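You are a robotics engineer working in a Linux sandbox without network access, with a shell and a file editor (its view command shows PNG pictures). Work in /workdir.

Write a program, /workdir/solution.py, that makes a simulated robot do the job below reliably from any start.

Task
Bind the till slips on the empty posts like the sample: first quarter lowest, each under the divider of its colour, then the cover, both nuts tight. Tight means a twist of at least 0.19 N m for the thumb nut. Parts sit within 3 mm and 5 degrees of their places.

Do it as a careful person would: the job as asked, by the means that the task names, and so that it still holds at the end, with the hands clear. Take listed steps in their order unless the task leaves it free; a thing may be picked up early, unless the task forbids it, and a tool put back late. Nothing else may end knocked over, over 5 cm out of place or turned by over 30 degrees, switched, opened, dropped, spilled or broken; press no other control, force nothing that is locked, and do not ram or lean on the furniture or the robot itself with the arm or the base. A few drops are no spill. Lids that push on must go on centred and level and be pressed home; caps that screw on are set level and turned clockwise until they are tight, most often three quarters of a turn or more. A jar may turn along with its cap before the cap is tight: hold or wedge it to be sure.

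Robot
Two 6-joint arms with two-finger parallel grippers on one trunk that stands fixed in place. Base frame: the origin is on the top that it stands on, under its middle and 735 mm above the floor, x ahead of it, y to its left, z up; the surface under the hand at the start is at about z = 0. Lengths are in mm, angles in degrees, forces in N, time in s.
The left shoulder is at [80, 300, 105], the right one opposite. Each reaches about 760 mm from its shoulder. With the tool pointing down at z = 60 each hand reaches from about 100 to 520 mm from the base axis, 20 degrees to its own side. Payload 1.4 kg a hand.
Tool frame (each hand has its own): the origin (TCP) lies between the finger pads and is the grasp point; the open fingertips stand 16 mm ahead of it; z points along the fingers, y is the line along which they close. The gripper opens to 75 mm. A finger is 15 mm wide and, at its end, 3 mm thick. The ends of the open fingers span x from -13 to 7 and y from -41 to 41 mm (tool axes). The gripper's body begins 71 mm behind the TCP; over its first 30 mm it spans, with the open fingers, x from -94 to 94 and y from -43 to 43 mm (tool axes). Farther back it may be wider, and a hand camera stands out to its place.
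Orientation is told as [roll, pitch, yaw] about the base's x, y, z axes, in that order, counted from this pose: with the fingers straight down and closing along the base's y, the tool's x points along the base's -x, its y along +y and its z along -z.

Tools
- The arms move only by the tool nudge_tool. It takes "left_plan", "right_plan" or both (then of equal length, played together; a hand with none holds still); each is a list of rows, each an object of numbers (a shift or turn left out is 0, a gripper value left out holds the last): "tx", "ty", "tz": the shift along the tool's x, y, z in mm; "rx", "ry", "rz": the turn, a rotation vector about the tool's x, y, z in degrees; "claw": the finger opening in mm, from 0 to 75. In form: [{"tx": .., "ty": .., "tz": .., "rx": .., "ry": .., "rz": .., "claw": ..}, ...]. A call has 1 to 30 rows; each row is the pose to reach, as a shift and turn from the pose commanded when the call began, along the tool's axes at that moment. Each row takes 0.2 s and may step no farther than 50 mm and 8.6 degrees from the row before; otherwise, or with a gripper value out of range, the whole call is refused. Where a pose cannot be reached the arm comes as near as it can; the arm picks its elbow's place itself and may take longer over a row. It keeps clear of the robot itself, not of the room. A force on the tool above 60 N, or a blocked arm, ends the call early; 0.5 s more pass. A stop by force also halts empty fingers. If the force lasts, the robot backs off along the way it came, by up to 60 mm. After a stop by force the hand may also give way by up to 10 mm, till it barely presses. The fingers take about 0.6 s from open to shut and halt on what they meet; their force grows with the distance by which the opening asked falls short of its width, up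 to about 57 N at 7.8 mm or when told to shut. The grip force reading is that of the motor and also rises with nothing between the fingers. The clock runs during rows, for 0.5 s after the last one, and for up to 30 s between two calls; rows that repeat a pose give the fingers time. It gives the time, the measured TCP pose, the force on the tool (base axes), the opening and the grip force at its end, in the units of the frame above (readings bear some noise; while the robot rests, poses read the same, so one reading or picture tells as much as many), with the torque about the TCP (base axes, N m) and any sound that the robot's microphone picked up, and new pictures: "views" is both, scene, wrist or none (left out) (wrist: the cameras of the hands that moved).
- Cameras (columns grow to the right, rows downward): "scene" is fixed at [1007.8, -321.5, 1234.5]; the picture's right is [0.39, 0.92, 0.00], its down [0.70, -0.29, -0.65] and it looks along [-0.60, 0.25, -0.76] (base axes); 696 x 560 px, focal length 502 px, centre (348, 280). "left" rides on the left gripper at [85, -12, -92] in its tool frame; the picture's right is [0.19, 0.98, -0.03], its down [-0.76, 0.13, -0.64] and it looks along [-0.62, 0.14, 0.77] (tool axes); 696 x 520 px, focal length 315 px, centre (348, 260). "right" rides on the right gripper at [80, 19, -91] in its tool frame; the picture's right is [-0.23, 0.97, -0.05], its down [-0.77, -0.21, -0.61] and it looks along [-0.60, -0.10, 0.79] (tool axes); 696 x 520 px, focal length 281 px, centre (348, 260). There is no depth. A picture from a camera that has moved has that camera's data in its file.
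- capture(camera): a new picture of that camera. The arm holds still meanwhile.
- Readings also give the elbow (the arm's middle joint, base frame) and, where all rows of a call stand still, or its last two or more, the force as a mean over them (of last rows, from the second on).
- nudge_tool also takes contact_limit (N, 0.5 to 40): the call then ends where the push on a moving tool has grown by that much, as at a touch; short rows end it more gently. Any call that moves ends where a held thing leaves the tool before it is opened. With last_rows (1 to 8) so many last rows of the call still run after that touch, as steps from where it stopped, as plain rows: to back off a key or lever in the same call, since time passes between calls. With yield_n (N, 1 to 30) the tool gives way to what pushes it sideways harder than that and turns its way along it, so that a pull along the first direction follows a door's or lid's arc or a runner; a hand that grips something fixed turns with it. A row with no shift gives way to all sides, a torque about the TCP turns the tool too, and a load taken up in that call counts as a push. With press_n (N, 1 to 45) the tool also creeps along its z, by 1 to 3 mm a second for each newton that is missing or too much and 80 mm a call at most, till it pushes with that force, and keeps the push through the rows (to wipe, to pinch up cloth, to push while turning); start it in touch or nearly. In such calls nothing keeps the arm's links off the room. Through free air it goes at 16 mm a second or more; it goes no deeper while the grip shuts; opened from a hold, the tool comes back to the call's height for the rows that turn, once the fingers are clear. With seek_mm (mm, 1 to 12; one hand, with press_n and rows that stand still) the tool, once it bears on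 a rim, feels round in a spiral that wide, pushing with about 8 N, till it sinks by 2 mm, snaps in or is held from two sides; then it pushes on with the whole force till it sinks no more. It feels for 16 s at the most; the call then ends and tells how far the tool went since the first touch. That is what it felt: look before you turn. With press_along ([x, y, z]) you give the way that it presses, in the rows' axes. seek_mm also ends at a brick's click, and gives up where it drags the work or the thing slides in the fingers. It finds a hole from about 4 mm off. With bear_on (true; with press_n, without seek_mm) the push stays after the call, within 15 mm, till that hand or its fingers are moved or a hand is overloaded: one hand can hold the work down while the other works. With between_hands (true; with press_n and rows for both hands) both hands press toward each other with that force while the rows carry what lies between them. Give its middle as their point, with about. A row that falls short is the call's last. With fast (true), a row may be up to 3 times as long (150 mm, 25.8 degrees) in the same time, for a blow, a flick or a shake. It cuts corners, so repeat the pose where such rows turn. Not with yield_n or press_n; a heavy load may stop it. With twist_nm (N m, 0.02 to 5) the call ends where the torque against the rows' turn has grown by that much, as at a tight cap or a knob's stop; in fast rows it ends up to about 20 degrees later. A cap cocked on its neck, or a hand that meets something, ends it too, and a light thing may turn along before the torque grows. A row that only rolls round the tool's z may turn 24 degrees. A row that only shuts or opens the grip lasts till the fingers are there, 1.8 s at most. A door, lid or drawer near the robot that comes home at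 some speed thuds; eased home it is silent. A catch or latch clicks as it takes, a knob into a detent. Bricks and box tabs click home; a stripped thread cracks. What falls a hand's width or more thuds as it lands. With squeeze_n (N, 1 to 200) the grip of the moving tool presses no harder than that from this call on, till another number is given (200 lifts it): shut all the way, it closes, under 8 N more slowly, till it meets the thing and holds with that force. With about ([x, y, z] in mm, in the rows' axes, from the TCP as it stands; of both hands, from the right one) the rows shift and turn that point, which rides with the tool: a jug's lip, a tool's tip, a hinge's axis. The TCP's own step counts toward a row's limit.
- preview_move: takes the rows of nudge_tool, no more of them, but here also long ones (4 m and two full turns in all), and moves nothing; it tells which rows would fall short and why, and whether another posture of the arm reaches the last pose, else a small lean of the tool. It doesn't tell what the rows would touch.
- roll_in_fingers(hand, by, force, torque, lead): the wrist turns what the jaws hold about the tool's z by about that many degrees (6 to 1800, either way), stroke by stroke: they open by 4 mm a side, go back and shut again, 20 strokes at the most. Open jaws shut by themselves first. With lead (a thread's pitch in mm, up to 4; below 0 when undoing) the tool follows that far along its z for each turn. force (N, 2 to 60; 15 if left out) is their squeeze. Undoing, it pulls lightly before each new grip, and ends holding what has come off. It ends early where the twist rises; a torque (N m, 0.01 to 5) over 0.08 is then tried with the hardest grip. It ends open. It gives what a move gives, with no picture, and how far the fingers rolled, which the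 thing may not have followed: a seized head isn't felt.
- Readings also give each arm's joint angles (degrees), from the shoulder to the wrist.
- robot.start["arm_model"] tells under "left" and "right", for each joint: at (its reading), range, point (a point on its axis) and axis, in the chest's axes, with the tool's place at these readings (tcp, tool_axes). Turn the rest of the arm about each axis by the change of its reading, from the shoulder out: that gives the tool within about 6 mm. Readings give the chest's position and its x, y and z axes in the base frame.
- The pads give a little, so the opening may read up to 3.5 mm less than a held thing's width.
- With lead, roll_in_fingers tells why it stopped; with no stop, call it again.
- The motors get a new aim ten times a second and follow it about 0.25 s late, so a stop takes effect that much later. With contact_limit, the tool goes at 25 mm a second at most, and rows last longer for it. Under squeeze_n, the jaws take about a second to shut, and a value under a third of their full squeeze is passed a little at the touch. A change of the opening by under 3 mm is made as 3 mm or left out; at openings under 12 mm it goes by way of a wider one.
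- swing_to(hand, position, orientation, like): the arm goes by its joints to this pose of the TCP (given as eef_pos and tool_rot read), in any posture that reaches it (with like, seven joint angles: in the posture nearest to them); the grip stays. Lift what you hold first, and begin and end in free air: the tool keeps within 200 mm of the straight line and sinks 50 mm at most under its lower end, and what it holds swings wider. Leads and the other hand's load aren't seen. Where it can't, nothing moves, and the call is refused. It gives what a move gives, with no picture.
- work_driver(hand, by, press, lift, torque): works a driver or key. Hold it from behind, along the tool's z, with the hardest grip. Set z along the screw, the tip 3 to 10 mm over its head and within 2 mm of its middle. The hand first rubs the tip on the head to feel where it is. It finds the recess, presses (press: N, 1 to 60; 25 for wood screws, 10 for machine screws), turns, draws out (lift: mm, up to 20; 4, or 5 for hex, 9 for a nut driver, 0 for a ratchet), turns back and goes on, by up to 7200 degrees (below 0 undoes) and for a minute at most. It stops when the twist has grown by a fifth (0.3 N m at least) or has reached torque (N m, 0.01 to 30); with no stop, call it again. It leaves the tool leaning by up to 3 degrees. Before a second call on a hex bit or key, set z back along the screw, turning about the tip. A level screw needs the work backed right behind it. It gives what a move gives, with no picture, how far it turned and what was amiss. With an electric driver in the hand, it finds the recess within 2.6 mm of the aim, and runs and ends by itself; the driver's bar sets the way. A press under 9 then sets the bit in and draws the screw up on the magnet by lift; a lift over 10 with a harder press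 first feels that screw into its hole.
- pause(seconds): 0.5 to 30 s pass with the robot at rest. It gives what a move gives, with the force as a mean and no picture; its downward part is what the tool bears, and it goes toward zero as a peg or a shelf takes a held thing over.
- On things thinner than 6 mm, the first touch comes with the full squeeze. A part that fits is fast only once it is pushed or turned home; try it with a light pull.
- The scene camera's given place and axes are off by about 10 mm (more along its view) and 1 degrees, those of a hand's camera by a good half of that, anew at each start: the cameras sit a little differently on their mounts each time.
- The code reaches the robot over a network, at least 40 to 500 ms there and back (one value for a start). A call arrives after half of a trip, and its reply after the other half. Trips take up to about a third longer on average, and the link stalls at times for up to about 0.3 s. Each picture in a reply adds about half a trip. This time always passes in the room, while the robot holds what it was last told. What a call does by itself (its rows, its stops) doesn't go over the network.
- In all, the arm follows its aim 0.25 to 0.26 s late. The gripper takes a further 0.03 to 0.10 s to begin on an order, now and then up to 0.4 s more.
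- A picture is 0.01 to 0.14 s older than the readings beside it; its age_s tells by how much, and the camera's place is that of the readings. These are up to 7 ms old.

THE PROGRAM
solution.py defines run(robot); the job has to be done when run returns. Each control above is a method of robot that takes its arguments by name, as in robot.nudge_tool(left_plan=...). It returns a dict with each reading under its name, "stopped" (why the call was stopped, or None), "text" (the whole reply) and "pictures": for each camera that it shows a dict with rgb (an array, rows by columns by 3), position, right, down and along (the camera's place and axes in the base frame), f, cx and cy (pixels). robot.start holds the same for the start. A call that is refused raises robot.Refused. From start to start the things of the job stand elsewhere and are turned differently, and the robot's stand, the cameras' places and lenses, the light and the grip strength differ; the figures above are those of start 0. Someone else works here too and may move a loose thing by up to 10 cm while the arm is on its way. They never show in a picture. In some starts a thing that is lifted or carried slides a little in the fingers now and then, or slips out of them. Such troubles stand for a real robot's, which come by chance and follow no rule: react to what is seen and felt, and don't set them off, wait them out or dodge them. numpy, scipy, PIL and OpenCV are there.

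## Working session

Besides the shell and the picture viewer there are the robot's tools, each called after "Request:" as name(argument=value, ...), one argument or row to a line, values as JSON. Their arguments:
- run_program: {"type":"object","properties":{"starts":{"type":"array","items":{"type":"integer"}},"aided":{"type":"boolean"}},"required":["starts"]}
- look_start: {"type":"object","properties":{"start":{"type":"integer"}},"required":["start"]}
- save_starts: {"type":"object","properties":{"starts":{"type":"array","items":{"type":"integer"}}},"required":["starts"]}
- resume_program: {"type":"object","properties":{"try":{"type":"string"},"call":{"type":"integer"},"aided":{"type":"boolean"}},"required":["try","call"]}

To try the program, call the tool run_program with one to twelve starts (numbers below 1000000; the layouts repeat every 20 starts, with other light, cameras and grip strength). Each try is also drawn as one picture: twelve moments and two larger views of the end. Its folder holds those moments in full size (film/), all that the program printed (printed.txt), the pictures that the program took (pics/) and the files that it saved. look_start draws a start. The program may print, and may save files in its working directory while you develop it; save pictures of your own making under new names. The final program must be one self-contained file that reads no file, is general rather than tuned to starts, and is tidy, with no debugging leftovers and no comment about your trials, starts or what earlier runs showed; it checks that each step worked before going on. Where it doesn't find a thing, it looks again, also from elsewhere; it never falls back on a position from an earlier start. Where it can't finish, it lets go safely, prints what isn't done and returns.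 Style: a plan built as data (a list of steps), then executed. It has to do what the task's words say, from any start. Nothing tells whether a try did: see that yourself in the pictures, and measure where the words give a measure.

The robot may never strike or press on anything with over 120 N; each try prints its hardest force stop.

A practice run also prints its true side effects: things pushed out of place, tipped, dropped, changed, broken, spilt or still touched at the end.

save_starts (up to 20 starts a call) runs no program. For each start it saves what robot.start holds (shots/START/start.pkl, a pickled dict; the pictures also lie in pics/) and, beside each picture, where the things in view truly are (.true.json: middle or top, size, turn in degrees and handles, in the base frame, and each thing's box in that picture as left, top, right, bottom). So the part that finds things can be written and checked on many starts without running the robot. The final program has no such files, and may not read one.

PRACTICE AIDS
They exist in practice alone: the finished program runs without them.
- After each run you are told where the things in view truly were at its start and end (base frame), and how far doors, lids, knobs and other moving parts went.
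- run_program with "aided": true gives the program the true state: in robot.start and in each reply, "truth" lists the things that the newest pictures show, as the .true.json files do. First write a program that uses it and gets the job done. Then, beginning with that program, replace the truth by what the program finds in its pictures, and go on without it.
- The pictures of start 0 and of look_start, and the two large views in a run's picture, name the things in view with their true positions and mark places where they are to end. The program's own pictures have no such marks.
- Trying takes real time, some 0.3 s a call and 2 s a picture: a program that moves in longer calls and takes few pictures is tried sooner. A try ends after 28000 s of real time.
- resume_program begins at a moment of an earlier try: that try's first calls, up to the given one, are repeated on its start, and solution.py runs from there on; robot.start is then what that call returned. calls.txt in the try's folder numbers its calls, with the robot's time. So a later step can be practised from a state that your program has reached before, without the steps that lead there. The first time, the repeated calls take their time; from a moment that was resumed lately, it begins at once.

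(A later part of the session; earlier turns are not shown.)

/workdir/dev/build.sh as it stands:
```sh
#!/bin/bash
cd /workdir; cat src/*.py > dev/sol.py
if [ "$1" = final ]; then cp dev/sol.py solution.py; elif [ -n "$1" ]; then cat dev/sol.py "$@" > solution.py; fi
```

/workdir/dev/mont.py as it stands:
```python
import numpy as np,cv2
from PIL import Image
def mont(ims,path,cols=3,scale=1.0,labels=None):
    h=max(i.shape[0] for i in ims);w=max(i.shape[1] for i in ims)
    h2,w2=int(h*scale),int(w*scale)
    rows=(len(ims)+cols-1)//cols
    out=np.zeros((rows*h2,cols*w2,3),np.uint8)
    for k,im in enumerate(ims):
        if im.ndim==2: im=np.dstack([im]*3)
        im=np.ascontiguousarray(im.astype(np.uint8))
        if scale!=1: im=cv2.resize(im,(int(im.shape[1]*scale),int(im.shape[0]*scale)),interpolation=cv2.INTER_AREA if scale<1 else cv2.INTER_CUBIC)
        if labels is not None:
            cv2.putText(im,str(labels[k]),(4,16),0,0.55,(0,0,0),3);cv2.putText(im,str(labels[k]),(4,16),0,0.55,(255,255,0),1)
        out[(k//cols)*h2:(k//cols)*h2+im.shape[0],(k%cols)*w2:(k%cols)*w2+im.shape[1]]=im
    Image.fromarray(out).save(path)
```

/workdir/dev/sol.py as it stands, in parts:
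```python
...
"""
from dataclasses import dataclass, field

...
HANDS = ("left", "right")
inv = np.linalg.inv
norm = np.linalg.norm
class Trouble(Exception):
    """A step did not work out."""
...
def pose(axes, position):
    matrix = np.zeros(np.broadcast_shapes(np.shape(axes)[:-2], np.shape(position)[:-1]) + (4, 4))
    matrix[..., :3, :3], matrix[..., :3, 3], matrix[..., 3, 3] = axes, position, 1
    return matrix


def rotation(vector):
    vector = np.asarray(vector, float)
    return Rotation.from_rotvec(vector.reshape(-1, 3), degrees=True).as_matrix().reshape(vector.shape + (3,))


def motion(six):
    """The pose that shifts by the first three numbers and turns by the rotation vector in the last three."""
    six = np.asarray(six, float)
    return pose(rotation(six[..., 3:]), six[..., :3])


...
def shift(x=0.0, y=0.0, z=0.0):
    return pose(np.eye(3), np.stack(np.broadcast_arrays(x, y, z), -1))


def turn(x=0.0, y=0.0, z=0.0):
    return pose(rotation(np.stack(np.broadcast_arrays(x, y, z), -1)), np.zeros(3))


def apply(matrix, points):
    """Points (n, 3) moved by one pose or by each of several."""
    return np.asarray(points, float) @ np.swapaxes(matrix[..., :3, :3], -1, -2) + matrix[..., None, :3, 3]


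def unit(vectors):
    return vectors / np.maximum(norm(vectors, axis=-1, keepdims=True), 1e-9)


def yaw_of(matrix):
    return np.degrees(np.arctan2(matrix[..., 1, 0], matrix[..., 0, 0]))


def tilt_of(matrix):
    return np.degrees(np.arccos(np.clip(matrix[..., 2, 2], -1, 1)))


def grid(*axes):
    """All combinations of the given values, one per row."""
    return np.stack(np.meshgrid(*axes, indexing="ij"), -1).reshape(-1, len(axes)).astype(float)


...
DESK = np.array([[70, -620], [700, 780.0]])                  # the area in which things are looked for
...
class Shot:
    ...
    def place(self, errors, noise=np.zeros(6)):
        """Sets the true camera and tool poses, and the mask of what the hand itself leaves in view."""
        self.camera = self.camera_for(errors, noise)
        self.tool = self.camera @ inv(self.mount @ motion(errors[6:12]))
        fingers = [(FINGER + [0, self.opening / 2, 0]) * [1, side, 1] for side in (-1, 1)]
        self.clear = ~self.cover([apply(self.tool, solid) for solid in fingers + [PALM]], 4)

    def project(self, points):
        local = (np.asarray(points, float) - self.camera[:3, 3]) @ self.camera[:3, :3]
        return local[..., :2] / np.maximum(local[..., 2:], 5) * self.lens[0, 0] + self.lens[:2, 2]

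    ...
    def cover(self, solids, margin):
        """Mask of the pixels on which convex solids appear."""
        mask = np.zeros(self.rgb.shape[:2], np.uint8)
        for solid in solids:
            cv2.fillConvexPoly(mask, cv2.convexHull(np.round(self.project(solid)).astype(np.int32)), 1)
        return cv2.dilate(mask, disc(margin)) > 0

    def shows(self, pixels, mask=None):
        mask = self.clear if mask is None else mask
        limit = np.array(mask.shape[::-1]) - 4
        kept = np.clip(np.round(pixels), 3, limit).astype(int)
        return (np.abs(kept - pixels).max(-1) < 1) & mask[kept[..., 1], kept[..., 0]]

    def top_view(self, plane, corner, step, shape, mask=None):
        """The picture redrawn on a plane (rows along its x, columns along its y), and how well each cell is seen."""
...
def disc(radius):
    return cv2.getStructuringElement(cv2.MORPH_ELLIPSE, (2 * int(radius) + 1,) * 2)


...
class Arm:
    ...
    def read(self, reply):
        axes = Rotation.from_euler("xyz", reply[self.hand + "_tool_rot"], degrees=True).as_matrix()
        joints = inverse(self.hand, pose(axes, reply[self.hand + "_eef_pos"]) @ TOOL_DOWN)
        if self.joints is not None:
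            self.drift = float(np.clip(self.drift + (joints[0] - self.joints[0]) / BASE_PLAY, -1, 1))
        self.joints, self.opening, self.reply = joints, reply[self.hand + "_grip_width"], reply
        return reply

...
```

View /workdir/v/a.png

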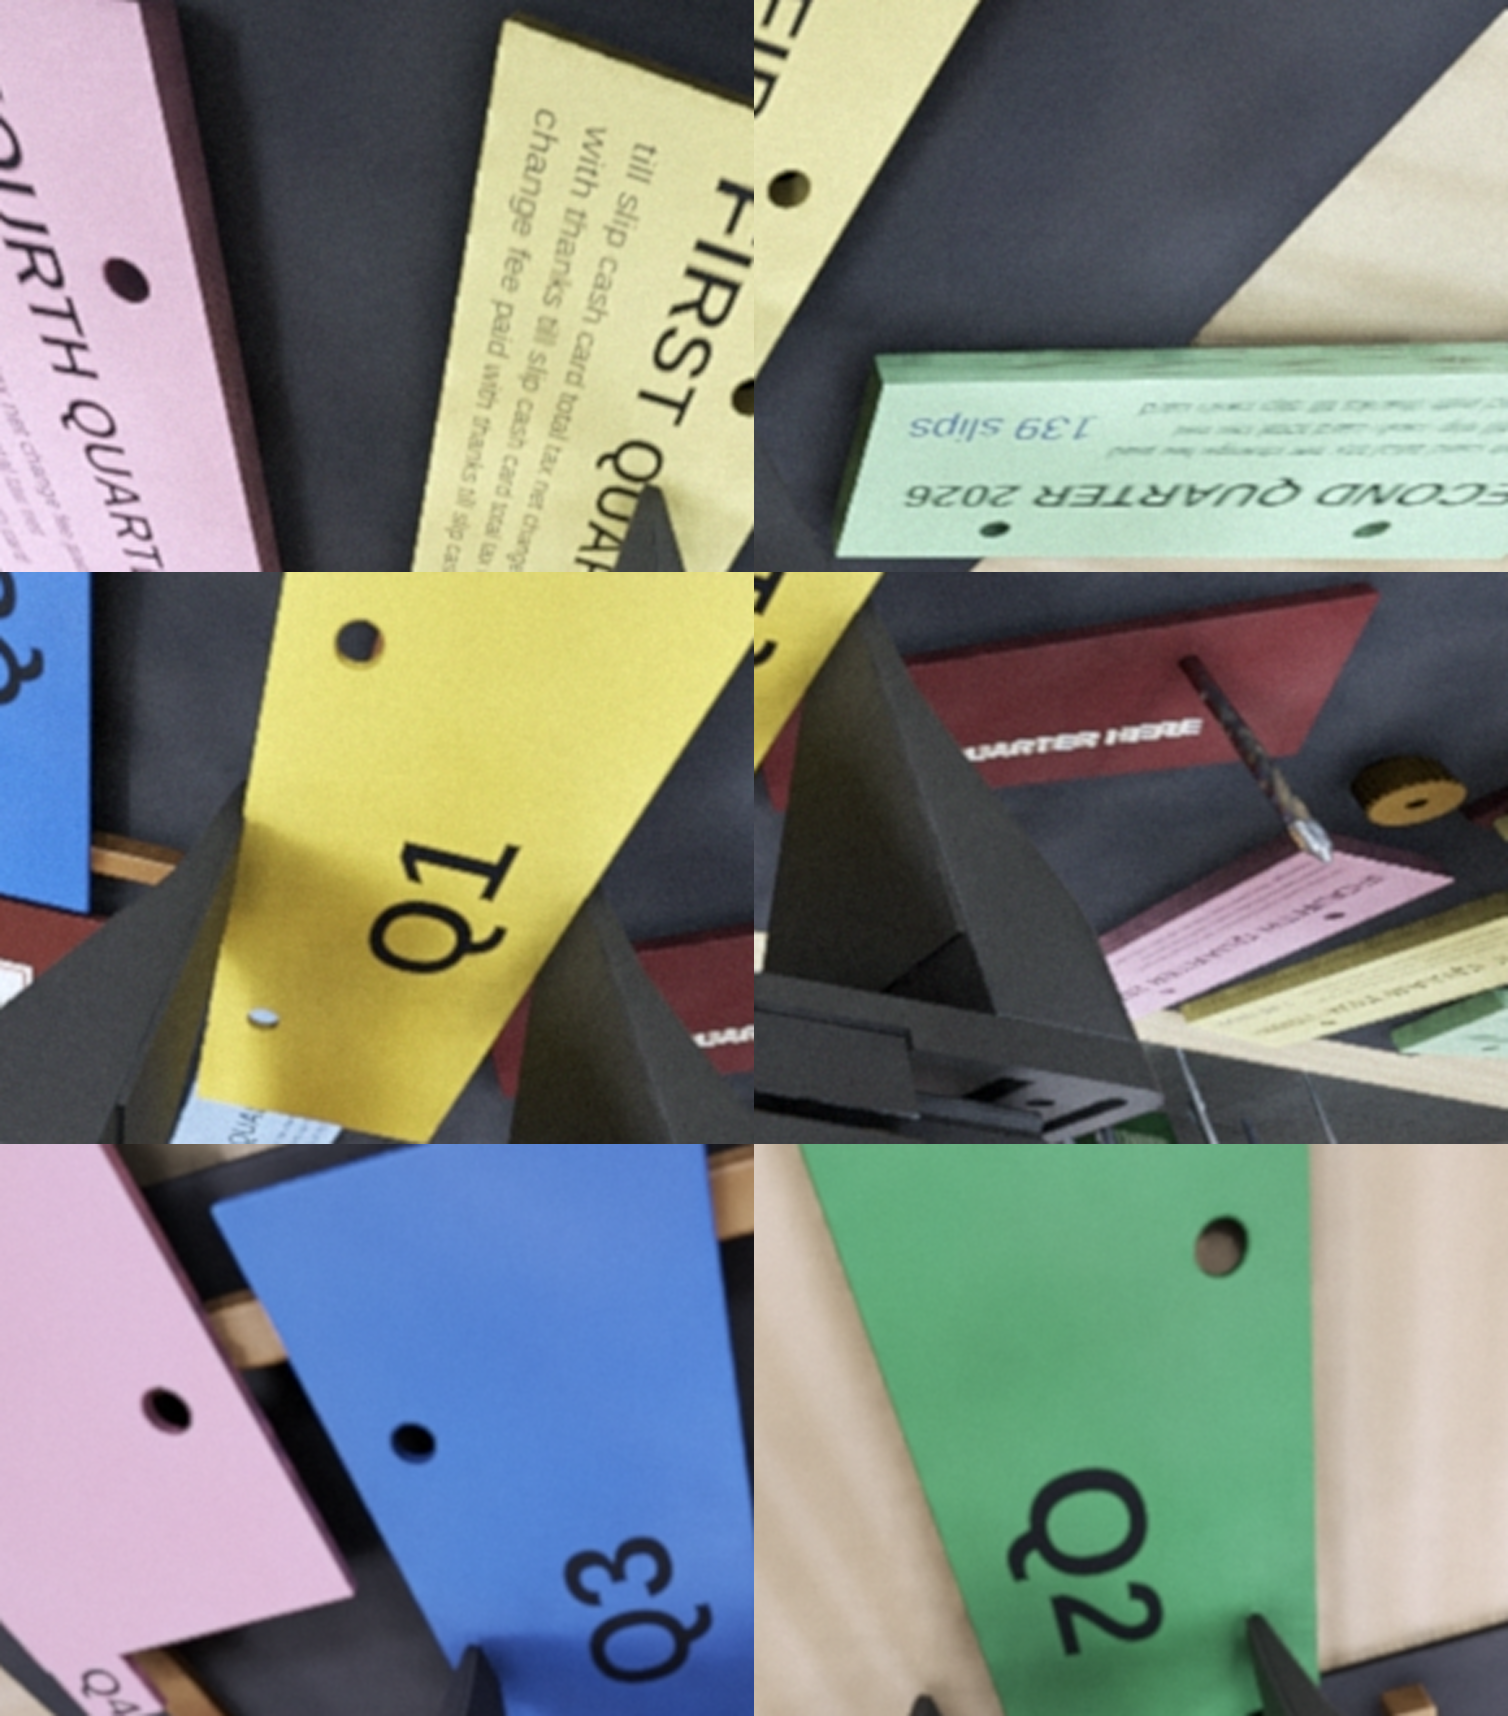

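```bash
cd /workdir && cat > src/40_vision.py <<'E'
# ---------------------------------------------------------------- the parts and how they are recognised

# Tints as (log red/green, log blue/green), with the desk pad as neutral.
TINTS = {"yellow slips": (0.0, -0.25), "green slips": (-0.10, -0.15), "blue slips": (-0.09, 0.05),
         "yellow": (0.03, -0.65), "green": (-0.5, -0.45), "blue": (-0.42, 0.42), "pink": (0.15, 0.035),
         "red": (0.63, -0.02), "brown": (0.3, -0.55), "white": (-0.01, -0.04), "table": (0.08, -0.17), "pad": (0.0, 0.0)}
COLOURS = list(TINTS)
SIZES = {"bundle": (148, 58, 9), "divider": (148, 58, 3), "cover": (152, 58, 3), "back": (156, 64, 6),
         "sample": (152, 58, 58), "nut": (22, 22, 13)}
HOLES = np.array([[-40, 18, 0], [40, 18, 0.0]])
HOLE_RADIUS, NUT_HOLE_RADIUS, POST_RADIUS = 3.3, 2.5, 2.5
POST_HEIGHT = 61.0                                           # above the back's top face
TAB = (13.0, 14.5)


@dataclass(eq=False)
class Part:
    """A thing of the job. Its pose is the middle of its top face, x along the print and y toward the holes."""
    name: str
    kind: str
    colour: str
    tab: float = None
    scale: float = 1.0
    pose: np.ndarray = None

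    @property
    def size(self):
        return np.array(SIZES[self.kind]) * self.scale

    @property
    def box(self):
        length, width, thickness = self.size
        tab = 0 if self.tab is None else TAB[0] * self.scale
        return np.array([[-length / 2, -width / 2, -thickness], [length / 2 + tab, width / 2, 0]])

    def outline(self):
        """Short pieces of the top face's edges: middle (3), outward normal (3) and length, which is 0 at holes."""
        half = np.array(SIZES[self.kind][:2]) / 2
        if self.kind == "nut":
            return np.vstack([circle([0, 0, 0], half[0], 1, 20), circle([0, 0, 0], NUT_HOLE_RADIUS, -1, 8)])
        corners = half * [[1, 1], [-1, 1], [-1, -1], [1, -1]]
        if self.tab is not None:
            corners = np.vstack([corners, [half[0], self.tab] + np.array([[0, -0.5], [1, -0.5], [1, 0.5], [0, 0.5]]) * TAB])
        pieces = [side(start, end) for start, end in zip(corners, np.roll(corners, -1, 0))]
        if self.kind in ("bundle", "divider", "cover"):
            pieces += [circle(hole, HOLE_RADIUS, -1, 10) for hole in HOLES]
        return np.vstack(pieces)


def side(start, end):
    length = norm(end - start)
    count, way = int(length / 9), unit(end - start)
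    piece = (length - 4) / max(count, 1)
    return np.array([[*(start + way * (2 + piece * (k + 0.5))), 0, way[1], -way[0], 0, piece]
                     for k in range(count)]).reshape(-1, 7)


def circle(middle, radius, outward, count):
    ways = rotation(grid([0], [0], np.arange(count) * 360 / count))[:, :, 0]
    return np.c_[middle + radius * ways, outward * ways, np.full(count, 2.0 * (outward > 0))]


def tint(rgb):
    logs = np.log(np.asarray(rgb, np.float32) + 2)
    return logs[..., [0, 2]] - logs[..., 1:2]


def tint_gap(tints, wanted, spread):
    """Squared distance between tints, lenient about how strong they are."""
    strength = norm(wanted)
    way = wanted / strength if strength else np.array([1.0, 0])
    along, across = (tints - wanted) @ way, (tints - wanted) @ (way[::-1] * [1, -1])
    return (along / (spread + 0.25 * strength)) ** 2 + (across / (spread + 0.1 * strength)) ** 2


def colour_shares(rgb, neutral):
    """For each pixel, how likely it is to be of each of the COLOURS."""
    tints, bright = tint(rgb) - neutral, np.clip((rgb.max(-1) - 95.0) / 50, 0.001, 0.999)
    odds = []
    for name, wanted in TINTS.items():
        strength, spread = norm(wanted), 0.06 if name in ("pad", "brown") else 0.025
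        shade = 1 - bright if name == "pad" else bright if strength < 0.3 else 1
        odds.append(shade * (1 + tint_gap(tints, np.array(wanted), spread) / 8) ** -5
                    / (spread + 0.25 * strength) / (spread + 0.1 * strength))
    return np.stack(odds, -1) / np.sum(odds, 0)[..., None]


def pixel_values(image, pixels):
    flat = pixels.reshape(len(pixels), -1, 2).astype(np.float32)
    return cv2.remap(image, flat, None, cv2.INTER_CUBIC, borderMode=cv2.BORDER_REPLICATE).reshape(
        pixels.shape[:-1] + (3,)).astype(float)


def behind(eye, points, solids):
    """Which points are hidden from the eye by solids, each given as a pose and a box."""
    hidden = np.zeros(len(points), bool)
    for frame, box in solids:
        start, ends = apply(inv(frame), [eye]), apply(inv(frame), points)
        cuts = (box[:, None] + np.array([[[-2, -2, 0]], [[2, 2, 0]]]) - start) / (ends - start + 1e-9)
        enter, leave = cuts.min(0).max(1), cuts.max(0).min(1)
        hidden |= (enter < leave) & (leave > 0) & (enter < 1 - 2.5 / norm(ends - start, axis=1))
    return hidden


def in_view(shot, points, solids):
    return shot.shows(shot.project(points)) & ~behind(shot.camera[:3, 3], points, solids)


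def face_values(shot, frame, spots, solids):
    """Colours at those spots of a face that the shot shows."""
    points = apply(frame, spots)
    return pixel_values(shot.rgb, shot.project(points))[in_view(shot, points, solids)]


def face_colour(part, frame, shot, solids):
    pieces = part.outline()
    values = face_values(shot, frame, (pieces[:, :3] - 3 * pieces[:, 3:6]) * part.scale, solids)
    if len(values) < 8:
        return None
    shares = colour_shares(values, shot.neutral)
    likeness = shares[:, COLOURS.index(part.colour)] + 0.3 * (part.colour != "red") * shares[:, COLOURS.index("white")]
    return np.median(values[likeness >= 0.5 * np.percentile(likeness, 80)], 0)


def edge_offsets(shot, points, normals, spans, colour, reach):
    """Looks across pieces of an outline for the edge of a face. Gives pixel normals, offsets and how clear they are."""
    middles = shot.project(points)
    along = shot.project(points + unit(spans)) - middles
    across = unit(along)[:, ::-1] * [1, -1]
    zoom = np.sum((shot.project(points + normals) - middles) * across, 1)
    across, limit = across * np.sign(zoom)[:, None], np.clip(np.abs(zoom) * reach, 1.5, 30)[:, None]
    offsets = np.arange(-limit.max() - 6, limit.max() + 2, 0.5)
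    rows = np.linspace(-0.5, 0.5, 5)[:, None, None] * (along * norm(spans, axis=1, keepdims=True))[:, None, None]
    profile = pixel_values(shot.rgb, middles[:, None, None] + rows + offsets[:, None] * across[:, None, None]).mean(1)
    change = norm(ndimage.gaussian_filter1d(profile, 1.3, axis=1, order=1), axis=2)
    strength = change ** 2 / (change ** 2 + (0.8 + norm(colour) / 110) ** 2)
    inside = np.roll(profile, 4, 1)
    unlike = tint_gap(tint(inside) - shot.neutral, tint(colour) - shot.neutral, 0.07)
    unlike += (np.log(norm(inside + 1, axis=2) / norm(colour)) / 0.3) ** 2
    earlier = np.roll(ndimage.maximum_filter1d(change, 5, axis=1), 7, 1)
    before, after = np.roll(change, 1, 1), np.roll(change, -1, 1)
    clearness = strength / (1 + unlike / 4) ** 2 / (1 + (2.5 * earlier / np.minimum(change + 0.1, 20)) ** 2)
    clearness *= (change >= before) & (change > after) & (np.abs(offsets) <= limit)
    best = np.arange(len(points)), np.argmax(clearness / (1 + (offsets / limit) ** 2), 1)
    fine = 0.25 * (before - after)[best] / np.minimum((before + after - 2 * change)[best], -1e-6)
    return across, offsets[best[1]] + np.clip(fine, -0.3, 0.3), clearness[best], np.abs(zoom)


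@dataclass
class Match:
    """A part's outline fitted to pictures."""
    pose: np.ndarray
    scale: float
    seen: np.ndarray                                         # for each piece of the outline: in how many shots
    found: np.ndarray                                        # and in how many of them an edge lies there

    def share(self, pieces=np.s_[:]):
        return self.found[pieces].sum() / max(self.seen[pieces].sum(), 1)

    @property
    def score(self):
        return np.mean((1.5 * self.found - 0.5 * self.seen) / np.maximum(self.seen, 1))


def fit(part, frame, shots, solids, freedom, reaches):
    """Moves the part's outline onto its edges in the shots. Freedom: the likely shift, turn and growth in percent."""
    pieces, values, small = part.outline(), np.zeros(7), 1e-3
    spans = np.cross([0, 0, 1], pieces[:, 3:6]) * np.maximum(pieces[:, 6:], 1)

    def placed(trial):
        return apply(frame @ motion(trial[:6]), pieces[:, :3] * part.scale * (1 + trial[6] / 100))

    for reach in reaches:
        now = frame @ motion(values[:6])
        trials = np.array([placed(values + step) for step in np.vstack([np.zeros(7), small * np.eye(7)])])
        normals, table = pieces[:, 3:6] @ now[:3, :3].T, [np.zeros((0, 11))]
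        for shot in shots:
            colour, seen = face_colour(part, now, shot, solids), np.flatnonzero(in_view(shot, trials[0], solids))
            if colour is not None and len(seen):
                across, *measures = edge_offsets(shot, trials[0, seen], normals[seen], spans[seen] @ now[:3, :3].T, colour,
                                                 np.where(pieces[seen, 6] > 0, reach, min(reach, 3)))
                pixels = shot.project(trials[:, seen])
                table.append(np.column_stack([np.sum((pixels[1:] - pixels[0]) * across, 2).T / small, *measures, seen]))
        slopes, (offsets, clearness, zoom, numbers) = np.vstack(table)[:, :7], np.vstack(table)[:, 7:].T
        step, stiffness = np.zeros(7), np.array(freedom, float) ** -2
        for slack in (1, 0.5, 0.25, 0.15, 0.15):
            tolerance = np.maximum(zoom * reach * slack, 0.4)
            weights = clearness / tolerance ** 2 / (1 + ((offsets - slopes @ step) / tolerance) ** 2 / 3) ** 2
            step = np.linalg.solve(slopes.T @ (slopes * weights[:, None]) + np.diag(stiffness),
                                   slopes.T @ (weights * offsets) - stiffness * values)
        values += step
    found = (np.abs(offsets - slopes @ step) < np.maximum(0.8, 0.4 * zoom)) & (clearness > 0.15)
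    counts = [np.bincount(numbers.astype(int), weights, len(pieces)) for weights in (None, found)]
    fit.last = numbers, (offsets - slopes @ step) / zoom, clearness, zoom   #DEV
    return Match(frame @ motion(values[:6]), part.scale * (1 + values[6] / 100), *counts)


class ColourMap:
    """The desk seen from above, as shares of the COLOURS and as the amount of small print."""
    STEP = 2.0

    def __init__(self, shots, area, height):
        self.corner, self.height = np.array(area[0], float), height
        shape = ((area[1] - area[0]) / self.STEP).astype(int)
        sums, total = np.zeros((*shape, len(COLOURS) + 1), np.float32), np.full(shape, 1e-9, np.float32)
        for shot in shots:
            image, quality = shot.top_view(shift(z=height), self.corner, self.STEP / 2, 2 * shape)
            plain = cv2.morphologyEx(cv2.GaussianBlur(image, (0, 0), 0.7), cv2.MORPH_CLOSE, disc(2))
            ink = cv2.blur(np.float32((image[..., 1] < 0.85 * plain[..., 1]) & (plain[..., 1] > 120)), (25, 25))
            seen = quality[::2, ::2] > 0.15
            plain, ink, quality = (layer[::2, ::2][seen] for layer in (plain, ink, quality))
            weights = quality ** 5 * np.where(plain.max(-1) > 252, 0.3, 1)
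            sums[seen] += np.c_[colour_shares(plain, shot.neutral), np.minimum(ink / 0.03, 1)] * weights[:, None]
            total[seen] += weights
        self.layers = dict(zip(COLOURS + ["print"], np.moveaxis(sums / total[..., None], -1, 0)))

    def of(self, *names):
        return sum(self.layers[name] for name in names)

    def at(self, layer, points):
        return ndimage.map_coordinates(layer, np.moveaxis(points[..., :2] - self.corner, -1, 0) / self.STEP, order=1)

    def evidence(self, part):
        """What speaks for the part at each cell, and what against; parts that may lie on it do neither."""
        own, ground = self.of(part.colour), self.of("pad", "table", "brown")
        if part.kind == "bundle":
            akin = self.of("white", "table") if part.colour == "yellow slips" else self.of("white")
            own = own * (0.3 + 0.7 * self.of("print")) + 0.6 * akin * self.of("print")
            return own, self.of("pad", "brown") + self.of("table") * (1 - self.of("print"))
        if part.kind == "nut":
            return own + 0.7 * self.of("yellow"), 1 - self.of("brown", "yellow")
        if part.kind == "divider" and part.colour == "pink":
            return own * (1 - 0.5 * self.of("print")), ground
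        return own, ground

    def candidates(self, part, count):
        """The poses at which the part's shape best fits its colour."""
        own, against = self.evidence(part)
        half = part.size[:2] / 2
        span = np.arange(-int(norm(half) / self.STEP) - 6, int(norm(half) / self.STEP) + 7) * self.STEP
        yaws, scores = [0] if part.kind == "nut" else np.arange(0, 180, 5), []
        for yaw in yaws:
            local = apply(turn(z=-yaw), grid(span, span, [0]))[:, :2].reshape(len(span), -1, 2)
            out = norm(local, axis=2) - half[0] if part.kind == "nut" else (np.abs(local) - half).max(2)
            scores.append(cv2.filter2D(own - against, -1, np.float32(out < 0), borderType=cv2.BORDER_CONSTANT)
                          - cv2.filter2D(own, -1, np.float32(np.abs(out - 6) < 5), borderType=cv2.BORDER_CONSTANT))
        best, turns, poses = np.max(scores, 0), np.argmax(scores, 0), []
        while len(poses) < count and best.max() > 0:
            cell = np.unravel_index(best.argmax(), best.shape)
            poses.append(shift(*(self.corner + np.array(cell) * self.STEP), self.height) @ turn(z=yaws[turns[cell]]))
            cv2.circle(best, (int(cell[1]), int(cell[0])), int(1.3 * half[1] / self.STEP), 0, -1)
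        return poses


def best_shots(shots, frame, half, count=5):
    """The shots that look most steeply on a place."""
    spots = apply(frame, grid([-half[0], 0, half[0]], [-half[1], half[1]], [0]))
    worth = [np.mean(shot.shows(shot.project(spots)) * unit(shot.camera[:3, 3] - spots)[:, 2] ** 3) for shot in shots]
    return [shots[k] for k in np.argsort(worth)[::-1][:count] if worth[k] > 0.25 * max(worth)]


def label_contrast(part, frame, shots, solids):
    """How much lighter than the red around the holes a board is where the label or the lettering belongs."""
    ratios = []
    for shot in shots:
        label, plain = (face_values(shot, frame, grid(np.arange(-45, 46, 2), rows, [0]) * part.scale, solids)
                        for rows in (np.arange(-20, -3, 2), np.arange(10, 25, 2)))
        if min(len(label), len(plain)) > 40:
            ratios.append(np.mean(label[:, 1] > 2 * np.percentile(plain[:, 1], 30)))
    return np.median(ratios) if ratios else 0.0


def locate(part, colours, shots, solids, growth=0.01, count=3):
    """Fits of the part at the most promising places of a colour map, the best first."""
    matches, lean = [], 1 if part.kind in ("back", "sample") else 8
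    for start in colours.candidates(part, count):
        views = best_shots(shots, start, part.size / 2)
        reaches = (5, 3, 2, 1) if part.kind == "nut" else (10, 7, 5, 3)
        rough = fit(part, start, views, solids, (15, 15, 10, lean, lean, 8, growth), reaches).pose
        ways = [fit(part, rough @ turn(z=flip), views, solids, (4, 4, 4, lean / 2, lean / 2, 3, growth), (4, 2, 1.5, 1))
                for flip in (0, 180)]
        matches.append(max(ways, key=lambda match: match.score + (part.colour == "red")
                           * label_contrast(part, match.pose, views, solids)))
    return sorted(matches, key=lambda match: -match.score)


E
cat > dev/t10.py <<'E'
import sys,pickle,time,os;sys.path.insert(0,'/workdir/dev')
os.environ['OMP_NUM_THREADS']='1';os.environ['OPENBLAS_NUM_THREADS']='1'
from sol import *
from mont import mont
cv2.setNumThreads(1)
np.set_printoptions(precision=1,suppress=True,linewidth=200)
PAL=np.array([(230,230,150),(170,230,170),(170,200,255),(255,220,0),(0,160,0),(0,0,255),(255,120,220),(170,0,0),(200,110,0),(255,255,255),(150,130,110),(40,40,40)])
def load(n):
    shots,e,truth=pickle.load(open(f'/workdir/dev/cal/{n}.pkl','rb'))
    for h in HANDS:
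        v=[]
        for s in shots:
            if s.hand==h:
                im,q=s.top_view(np.eye(4),[250,-200],4,[62,175]);v.append(im[(q>.3)&(im.max(-1)<125)&(im.max(-1)>35)])
        w=np.median(tint(np.vstack(v)),0)
        for s in shots:
            if s.hand==h:s.neutral=w
    return shots,e,truth
def cmap(n):
    shots,e,truth=load(n);t=time.time();c=ColourMap(shots,DESK,8);print(time.time()-t)
    return (np.stack([c.layers[k] for k in COLOURS],-1)@PAL*(1-0.25*c.layers['print'][...,None]))[:,40:680]
if __name__=='__main__':
    from multiprocessing import Pool
    ns=range(100,120);mont(Pool(2).map(cmap,ns),'/workdir/v/a.png',4,0.75,list(ns))
E
dev/build.sh; python3 dev/t10.py | tail -1
```

```text
0.7943425178527832
```

View /workdir/v/a.png

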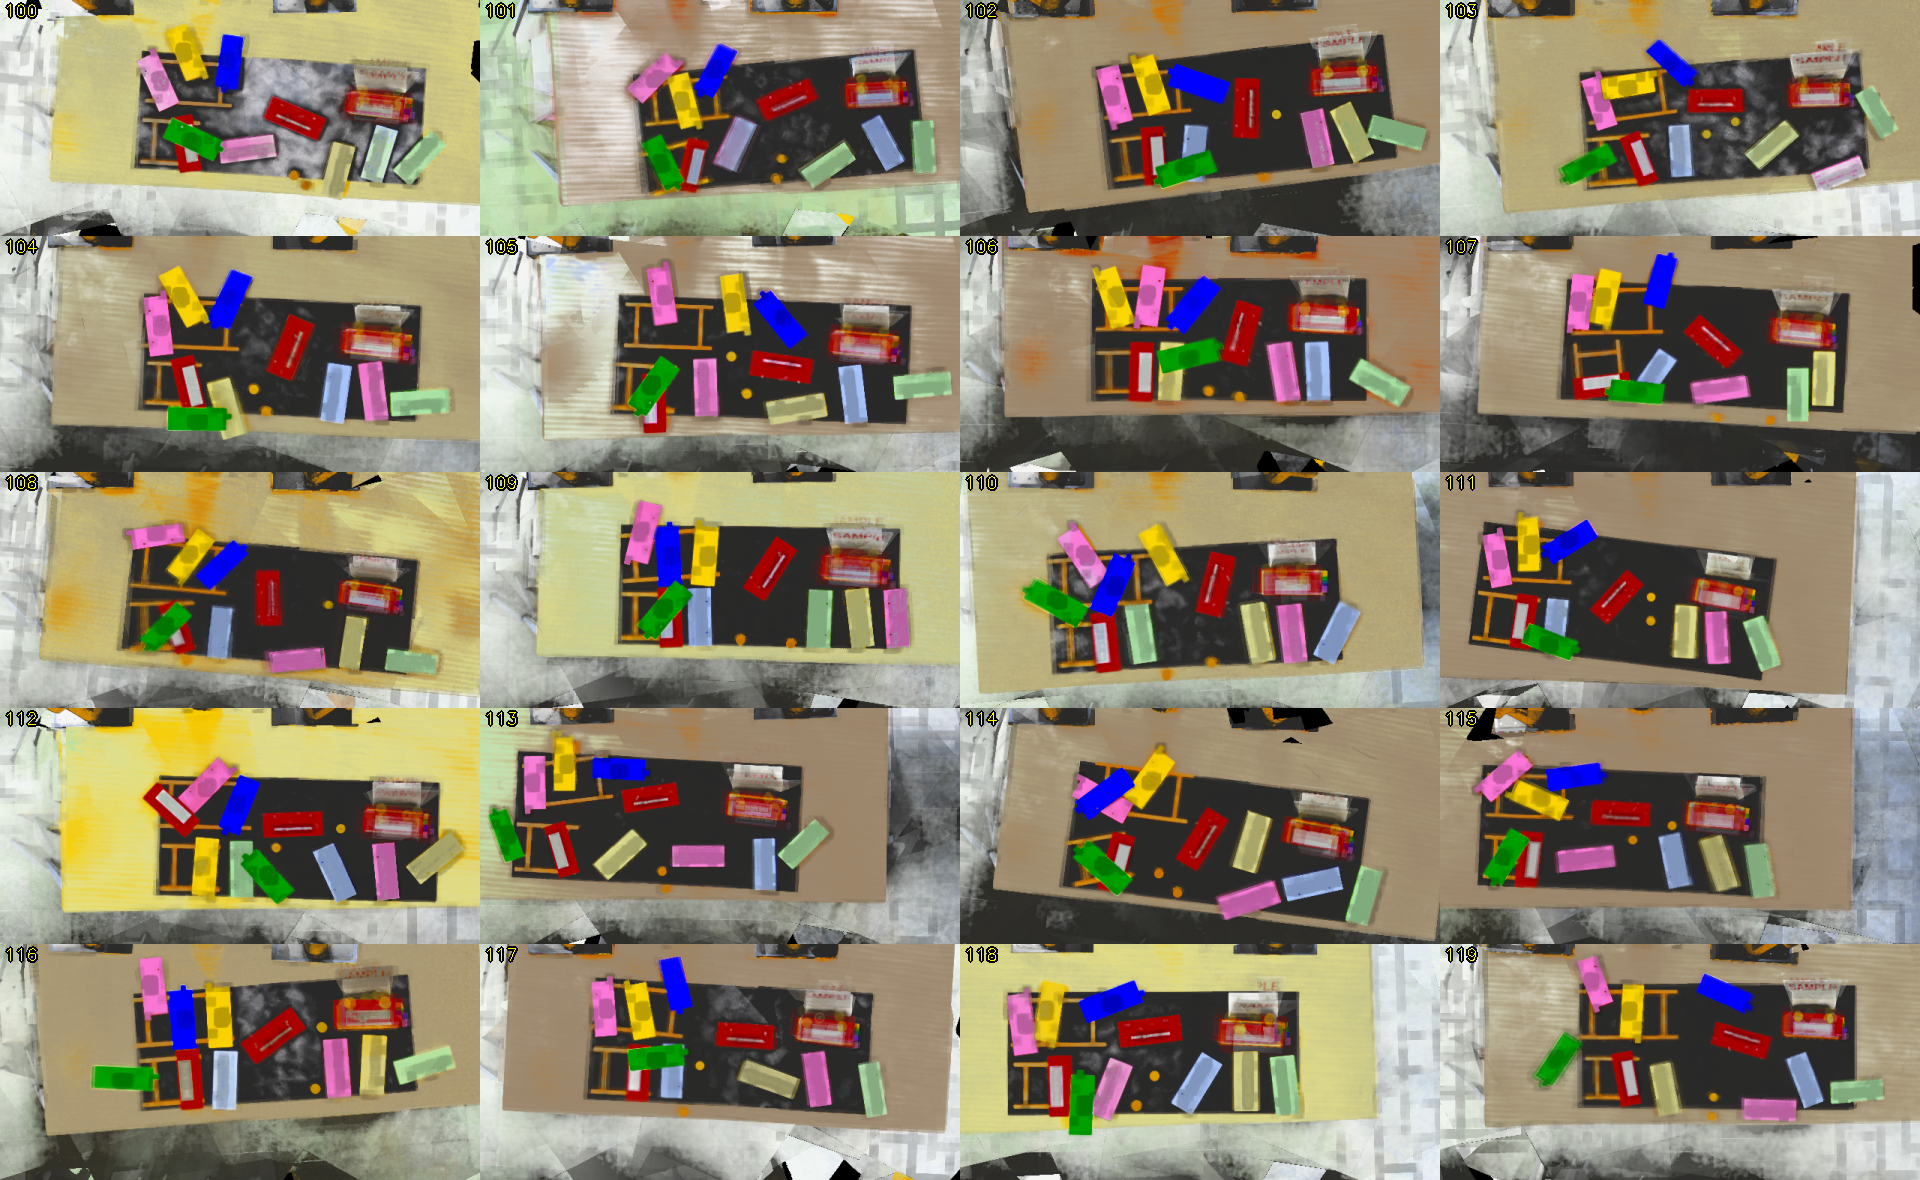

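```bash
cd /workdir && python3 - <<'E'
s=open('src/40_vision.py').read()
a=s.index('# Tints as');b=s.index('SIZES = ')
s=s[:a]+'''# Tints as (log red/green, log blue/green) with the desk pad as neutral, and how widely they scatter.
TINTS = {"yellow": (0.03, -0.65, 0.03), "green": (-0.5, -0.45, 0.03), "blue": (-0.42, 0.42, 0.03),
         "pink": (0.17, 0.04, 0.04), "red": (0.63, -0.02, 0.04), "brown": (0.3, -0.6, 0.06),
         "pale": (-0.05, -0.07, 0.08), "pad": (0.0, 0.0, 0.06)}
SLIP_TINTS = {"yellow": (0.0, -0.25), "green": (-0.10, -0.15), "blue": (-0.09, 0.05), "pink": (0.10, 0.01)}
'''+s[b:]
s=s.replace('''    pose: np.ndarray = None

    @property
    def size''','''    pose: np.ndarray = None
    tint: np.ndarray = None

    @property
    def size''')
a=s.index('def colour_shares');b=s.index('def pixel_values')
s=s[:a]+'''def colour_shares(rgb, shot, palette):
    """For each pixel, how likely it is to be of each colour of the palette."""
    dusk = np.clip(0.55 * np.percentile(shot.rgb[::8, ::8].max(-1), 95), 100, 140)
    tints, bright = tint(rgb) - shot.neutral, np.clip((rgb.max(-1) - dusk) / 40 + 0.5, 0.001, 0.999)
    odds = []
    for name, (*wanted, spread) in palette.items():
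        shade = 1 - bright if name == "pad" else bright if name in ("pale", "pink", "table") else 1
        odds.append(shade * (1 + tint_gap(tints, np.array(wanted), spread) / 8) ** -5
                    / (spread + 0.25 * norm(wanted)) / (spread + 0.1 * norm(wanted)))
    return np.stack(odds, -1) / np.sum(odds, 0)[..., None]


'''+s[b:]
a=s.index('    shares = colour_shares(values');b=s.index('def edge_offsets')
s=s[:a]+'''    likeness = (1 + tint_gap(tint(values) - shot.neutral, part.tint, 0.12) / 4) ** -3
    if part.colour != "red":
        likeness *= np.minimum(values.max(1) / 170, 1) ** 3
    return np.median(values[likeness >= 0.5 * np.percentile(likeness, 80)], 0)


'''+s[b:]
s=s.replace("as shares of the COLOURS and","as shares of a palette's colours and").replace("def __init__(self, shots, area, height):","def __init__(self, shots, palette, area, height):").replace("len(COLOURS) + 1","len(palette) + 1").replace("colour_shares(plain, shot.neutral)","colour_shares(plain, shot, palette)").replace('COLOURS + ["print"]','[*palette, "print"]')
a=s.index('        own, ground = self.of(part.colour)');b=s.index('    def candidates')
s=s[:a]+'''        ink = self.of("print")
        if part.kind == "bundle":
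            return self.of("pale", "pink", "table") * ink, self.of("pad", "brown") + self.of("table") * (1 - ink)
        if part.kind == "nut":
            return self.of("brown") + 0.7 * self.of("yellow"), 1 - self.of("brown", "yellow")
        return self.of(part.colour) * (1 - 0.5 * ink * (part.colour == "pink")), self.of("pad", "table", "brown")

'''+s[b:]
open('src/40_vision.py','w').write(s)
E
cat > src/50_desk.py <<'E'
# ---------------------------------------------------------------- what lies where

QUARTERS = ("yellow", "green", "blue", "pink")
SIGN_BOX = np.array([[-70, 32, -70], [70, 112, 50.0]])       # where the sign stands, seen from the sample


def overlap(first, second, margin=0.0):
    """Points of the first part's face that lie over or under the second part."""
    points = apply(first.pose, grid(*(np.linspace(low, high, count) for low, high, count in zip(*first.box, (40, 15, 1)))))
    local = apply(inv(second.pose), points)[:, :2]
    return points[((local > second.box[0, :2] - margin) & (local < second.box[1, :2] + margin)).all(1)]


def same_place(first, second):
    return norm(first[:2, 3] - second[:2, 3]) < 20 and abs(first[:3, 0] @ second[:3, 0]) > 0.98


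class Desk:
    """The parts and the fixed things around them."""

    def __init__(self):
        self.bundles = [Part(f"{colour} bundle", "bundle", colour) for colour in QUARTERS]
        self.dividers = [Part(f"{colour} divider", "divider", colour, TAB[1] * (1.5 - k)) for k, colour in enumerate(QUARTERS)]
        self.cover, self.back, self.sample = (Part(kind, kind, "red") for kind in ("cover", "back", "sample"))
        self.nuts = [Part(f"{which} nut", "nut", "brown") for which in ("first", "second")]
        self.parts = [self.sample, self.back, *self.dividers, *self.bundles, self.cover, *self.nuts]
        for part in self.parts:
            part.tint = np.array(TINTS["pale" if part.kind == "bundle" else part.colour][:2])
        self.palette, self.neutral = dict(TINTS), {}

    def solids(self, *but):
        """Pose and box of all that is known to stand on the desk."""
        found = [(part.pose, part.box) for part in self.parts if part.pose is not None and part not in but]
        return found + [(self.sample.pose, SIGN_BOX)] * (self.sample.pose is not None)

    def learn_light(self, shots):
        """Takes each camera's cast from the dark pad, and then the table's tint."""
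        light = []
        for hand in HANDS:
            views = [shot.top_view(np.eye(4), (130, -300), 4, (95, 200)) for shot in shots if shot.hand == hand]
            values = np.vstack([image[quality > 0.3] for image, quality in views])
            level = values.max(1)
            self.neutral[hand] = np.median(tint(values[(level > 35) & (level < 125) & (norm(tint(values), axis=1) < 0.25)]), 0)
            light.append(tint(values[(level > 140) & (level < 253)]) - self.neutral[hand])
        self.palette["table"] = (*np.median(np.vstack(light), 0), 0.03)
        for shot in shots:
            shot.neutral = self.neutral[shot.hand]

    def matches(self, part, colours, shots, growth=0.01, count=3):
        """Fits of the part that are good and are not one of the other parts."""
        others = [other for other in self.parts if other is not part and other.pose is not None]
        found = [match for match in locate(part, colours, shots, self.solids(part), growth, count) if match.score > 0.15]
        if part.kind == "nut":
            return [match for match in found if all(norm(match.pose[:2, 3] - other.pose[:2, 3]) > 15 for other in others)]
        return [match for match in found if not any(same_place(match.pose, other.pose) for other in others)]

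    def looks(self, part, frame, colours, shots):
        """The tint of a plate at this pose, and how much of it is printed on."""
        views, solids = best_shots(shots, frame, part.size / 2), self.solids(part)
        faces = [(shot, face_colour(part, frame, shot, solids)) for shot in views]
        tints, weights = zip(*[(tint(face) - shot.neutral, 0.1 if face.max() > 250 else 1)
                               for shot, face in faces if face is not None])
        spots = apply(frame, grid([-55, -45, -35, 35, 45, 55], [-15, -5, 5], [0]) * part.scale)
        pale = colours.at(colours.of("pale", "pink", "table"), spots) + 1e-6
        return np.r_[np.average(tints, 0, weights), np.average(colours.at(colours.of("print"), spots), weights=pale)]

    def identify(self, shots):
        """Finds all the parts in pictures of the whole desk."""
        self.learn_light(shots)
        low, high = (ColourMap(shots, self.palette, DESK, height) for height in (8, 58))
        scales = []
        for part in [self.dividers[1], self.dividers[2], self.dividers[0], self.sample]:
            found = [match for match in self.matches(part, high if part is self.sample else low, shots, 4, 2)
                     if (match.pose[2, 3] > 38) == (part is self.sample)]
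            self.settle(part, found)
            scales.append(found[0].scale)
            for other in self.parts:
                other.scale = float(np.median(scales))
        self.name_pale_plates(low, shots)
        boards = self.matches(self.cover, low, shots, 2, 4)
        boards = sorted([match for match in boards if match.pose[2, 3] < 38][:2], key=lambda match: label_contrast(
            self.cover, match.pose, best_shots(shots, match.pose, self.cover.size / 2), self.solids()))
        self.settle(self.back, boards)
        self.settle(self.cover, boards[1:])
        for nut in self.nuts:
            self.settle(nut, [match for match in self.matches(nut, low, shots, count=12) if match.pose[2, 3] < 38])
        scale = np.median([self.refit(part, shots, 2).scale for part in self.bundles + self.dividers])
        for part in self.parts:
            part.scale = float(scale)
            part.pose = self.refit(part, shots).pose
        self.ground = low

    @staticmethod
    def settle(part, matches):
        if not matches:
            raise Trouble(f"the {part.name} is not to be seen")
        part.pose = matches[0].pose

    def name_pale_plates(self, colours, shots):
        """Tells the four bundles and the pink divider apart by how their tints and their print differ."""
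        parts, plates = self.bundles + self.dividers[3:], []
        found = self.matches(parts[0], colours, shots, count=9) + self.matches(parts[4], colours, shots, count=2)
        for match in sorted(found, key=lambda match: -match.score):
            looks = self.looks(parts[0], match.pose, colours, shots)
            if norm(looks[:2]) < 0.4 and not any(same_place(match.pose, frame) for frame, _ in plates):
                plates.append((match.pose, looks))
        if len(plates) < 5:
            raise Trouble("not all the bundles and dividers are to be seen")
        usual = np.array([(*SLIP_TINTS[colour], 1) for colour in QUARTERS] + [(*TINTS["pink"][:2], 0)])
        order = min(permutations(plates[:5]), key=lambda row: np.var(([looks for _, looks in row] - usual) * [1, 1, 0.3], 0).sum())
        for part, (frame, looks) in zip(parts, order):
            part.pose, part.tint = frame, looks[:2]
        self.palette["pink"] = (*parts[4].tint, TINTS["pink"][2])

    def refit(self, part, shots, growth=0.01):
        lean = 0.5 if part.kind in ("back", "sample") else 3
        views = best_shots(shots, part.pose, part.size / 2)
        return fit(part, part.pose, views, self.solids(part), (4, 4, 3, lean, lean, 3, growth), (4, 2, 1.5, 1))


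E
sed -i 's/^from dataclasses import dataclass, field/from dataclasses import dataclass\nfrom itertools import permutations/' src/10_geometry.py
cat > dev/t11.py <<'E'
import sys,pickle,time,os,traceback;sys.path.insert(0,'/workdir/dev')
os.environ['OMP_NUM_THREADS']='1';os.environ['OPENBLAS_NUM_THREADS']='1'
from sol import *
from mont import mont
cv2.setNumThreads(1)
np.set_printoptions(precision=1,suppress=True,linewidth=200)
def tname(p): return {'bundle':p.colour+' slip bundle','divider':p.name,'cover':'file cover','back':'file back','sample':'finished slip file','nut':'thumb nut'}[p.kind]
def one(n):
    shots,e,truth=pickle.load(open(f'/workdir/dev/cal/{n}.pkl','rb'));d=Desk();t=time.time();msg=''
    try: d.identify(shots)
    except Exception as x: msg=traceback.format_exc()[-300:]
    t=time.time()-t
    step=2.;V=[s.top_view(shift(z=8),DESK[0],step,(DESK[1]-DESK[0])/step) for s in shots]
    I=np.array([v[0] for v in V]);Q=np.array([v[1] for v in V]);im=np.take_along_axis(I,Q.argmax(0)[None,...,None],0)[0].copy()
    rows=[];res={}
    for p in d.parts:
        if p.pose is None: continue
        m=d.refit(p,shots);res[p.name]=fit.last
        for x,f,s in zip(apply(p.pose,p.outline()[:,:3]*p.scale),m.found,m.seen): cv2.circle(im,tuple(map(int,((x[:2]-DESK[0])/step)[::-1])),1,(0,0,255) if not s else (0,255,0) if f>s/2 else (255,0,0),-1)
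        c=apply(p.pose,[p.box.mean(0)])[0]
        u=min([u for u in truth if u['name']==tname(p)],key=lambda u:norm(c-u['centre']))
        rows.append((p,c,np.array(u['centre']),0 if p.kind=='nut' else (yaw_of(p.pose)-u['yaw']+180)%360-180,tilt_of(p.pose)-min(u['tilt'],180-u['tilt']),m))
    k=[i for i,r in enumerate(rows) if r[0].kind not in('back','sample')]
    A=np.array([np.r_[r[1][:2],1] for r in rows]);D=np.array([r[2]-r[1] for r in rows]);D-=A@np.linalg.lstsq(A[k],D[k],rcond=None)[0];y=np.median([r[3] for r in rows])
    out=f"{n} t={t:.0f} scale {d.cover.scale:.3f} true {np.mean([u['size'][0] for u in truth if 'bundle' in u['name']])/148:.3f} minshare {min(r[5].share() for r in rows):.2f} "+msg
    for i,r in enumerate(rows):
        if (i in k and norm(D[i])>1.6) or norm(D[i,:2])>(9 if r[0].kind=='sample' else 1.6) or abs(r[3]-y)>1.2 or abs(r[4])>1.5 or r[5].share()<.7: out+=f"\n    {r[0].name} {D[i]} yaw {r[3]-y:.1f} tilt {r[4]:.1f} share {r[5].share():.2f}"
    d.ground=getattr(d,'ground',None);pickle.dump((d,res),open(f'/workdir/dev/cal/desk{n}.pkl','wb'))
    return out,im[:,40:680]
if __name__=='__main__':
    from multiprocessing import Pool
    ns=list(map(int,sys.argv[1:])) or list(range(100,120));R=Pool(2).map(one,ns)
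    for o,_ in R: print(o)
    mont([r[1] for r in R],'/workdir/v/a.png',3,1,ns)
E
dev/build.sh; time python3 dev/t11.py 100 101 104 112
```

```text
100 t=5 scale 0.992 true 0.993 minshare 0.90 dentify(shots)
         ~~~~~~~~~~^^^^^^^
  File "/workdir/dev/sol.py", line 747, in identify
    self.settle(part, found)
    ~~~~~~~~~~~^^^^^^^^^^^^^
  File "/workdir/dev/sol.py", line 768, in settle
    raise Trouble(f"the {part.name} is not to be seen")
sol.Trouble: the sample is not to be seen

101 t=11 scale 0.964 true 0.959 minshare 0.55 
    sample [-0.3  0.3  7.3] yaw -0.5 tilt 1.1 share 0.55
    back [ 1.2 -0.1 26.8] yaw -0.5 tilt 7.2 share 0.77
    pink divider [-0.5  0.2  0. ] yaw 0.1 tilt -1.6 share 0.96
    cover [0.1 0.1 0.5] yaw -0.1 tilt 1.8 share 0.74
    second nut [-0.5  0.8  0.3] yaw 0.0 tilt 2.1 share 0.83
104 t=8 scale 1.060 true 1.061 minshare 0.58 ev/sol.py", line 751, in identify
    self.name_pale_plates(low, shots)
    ~~~~~~~~~~~~~~~~~~~~~^^^^^^^^^^^^
  File "/workdir/dev/sol.py", line 780, in name_pale_plates
    raise Trouble("not all the bundles and dividers are to be seen")
sol.Trouble: not all the bundles and dividers are to be seen

    sample [-0.5  0.8  7.4] yaw 0.3 tilt 1.2 share 0.58
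112 t=11 scale 1.015 true 1.014 minshare 0.54 
    sample [ 0.7 -0.7  6.9] yaw 0.2 tilt 0.8 share 0.54
    cover [-0.5 -0.2  0.2] yaw 0.1 tilt -0.3 share 0.70
    first nut [0.1 0.2 0.2] yaw -0.5 tilt 2.3 share 0.99
real	0m23.794s
user	0m35.298s
sys	0m1.175s
```

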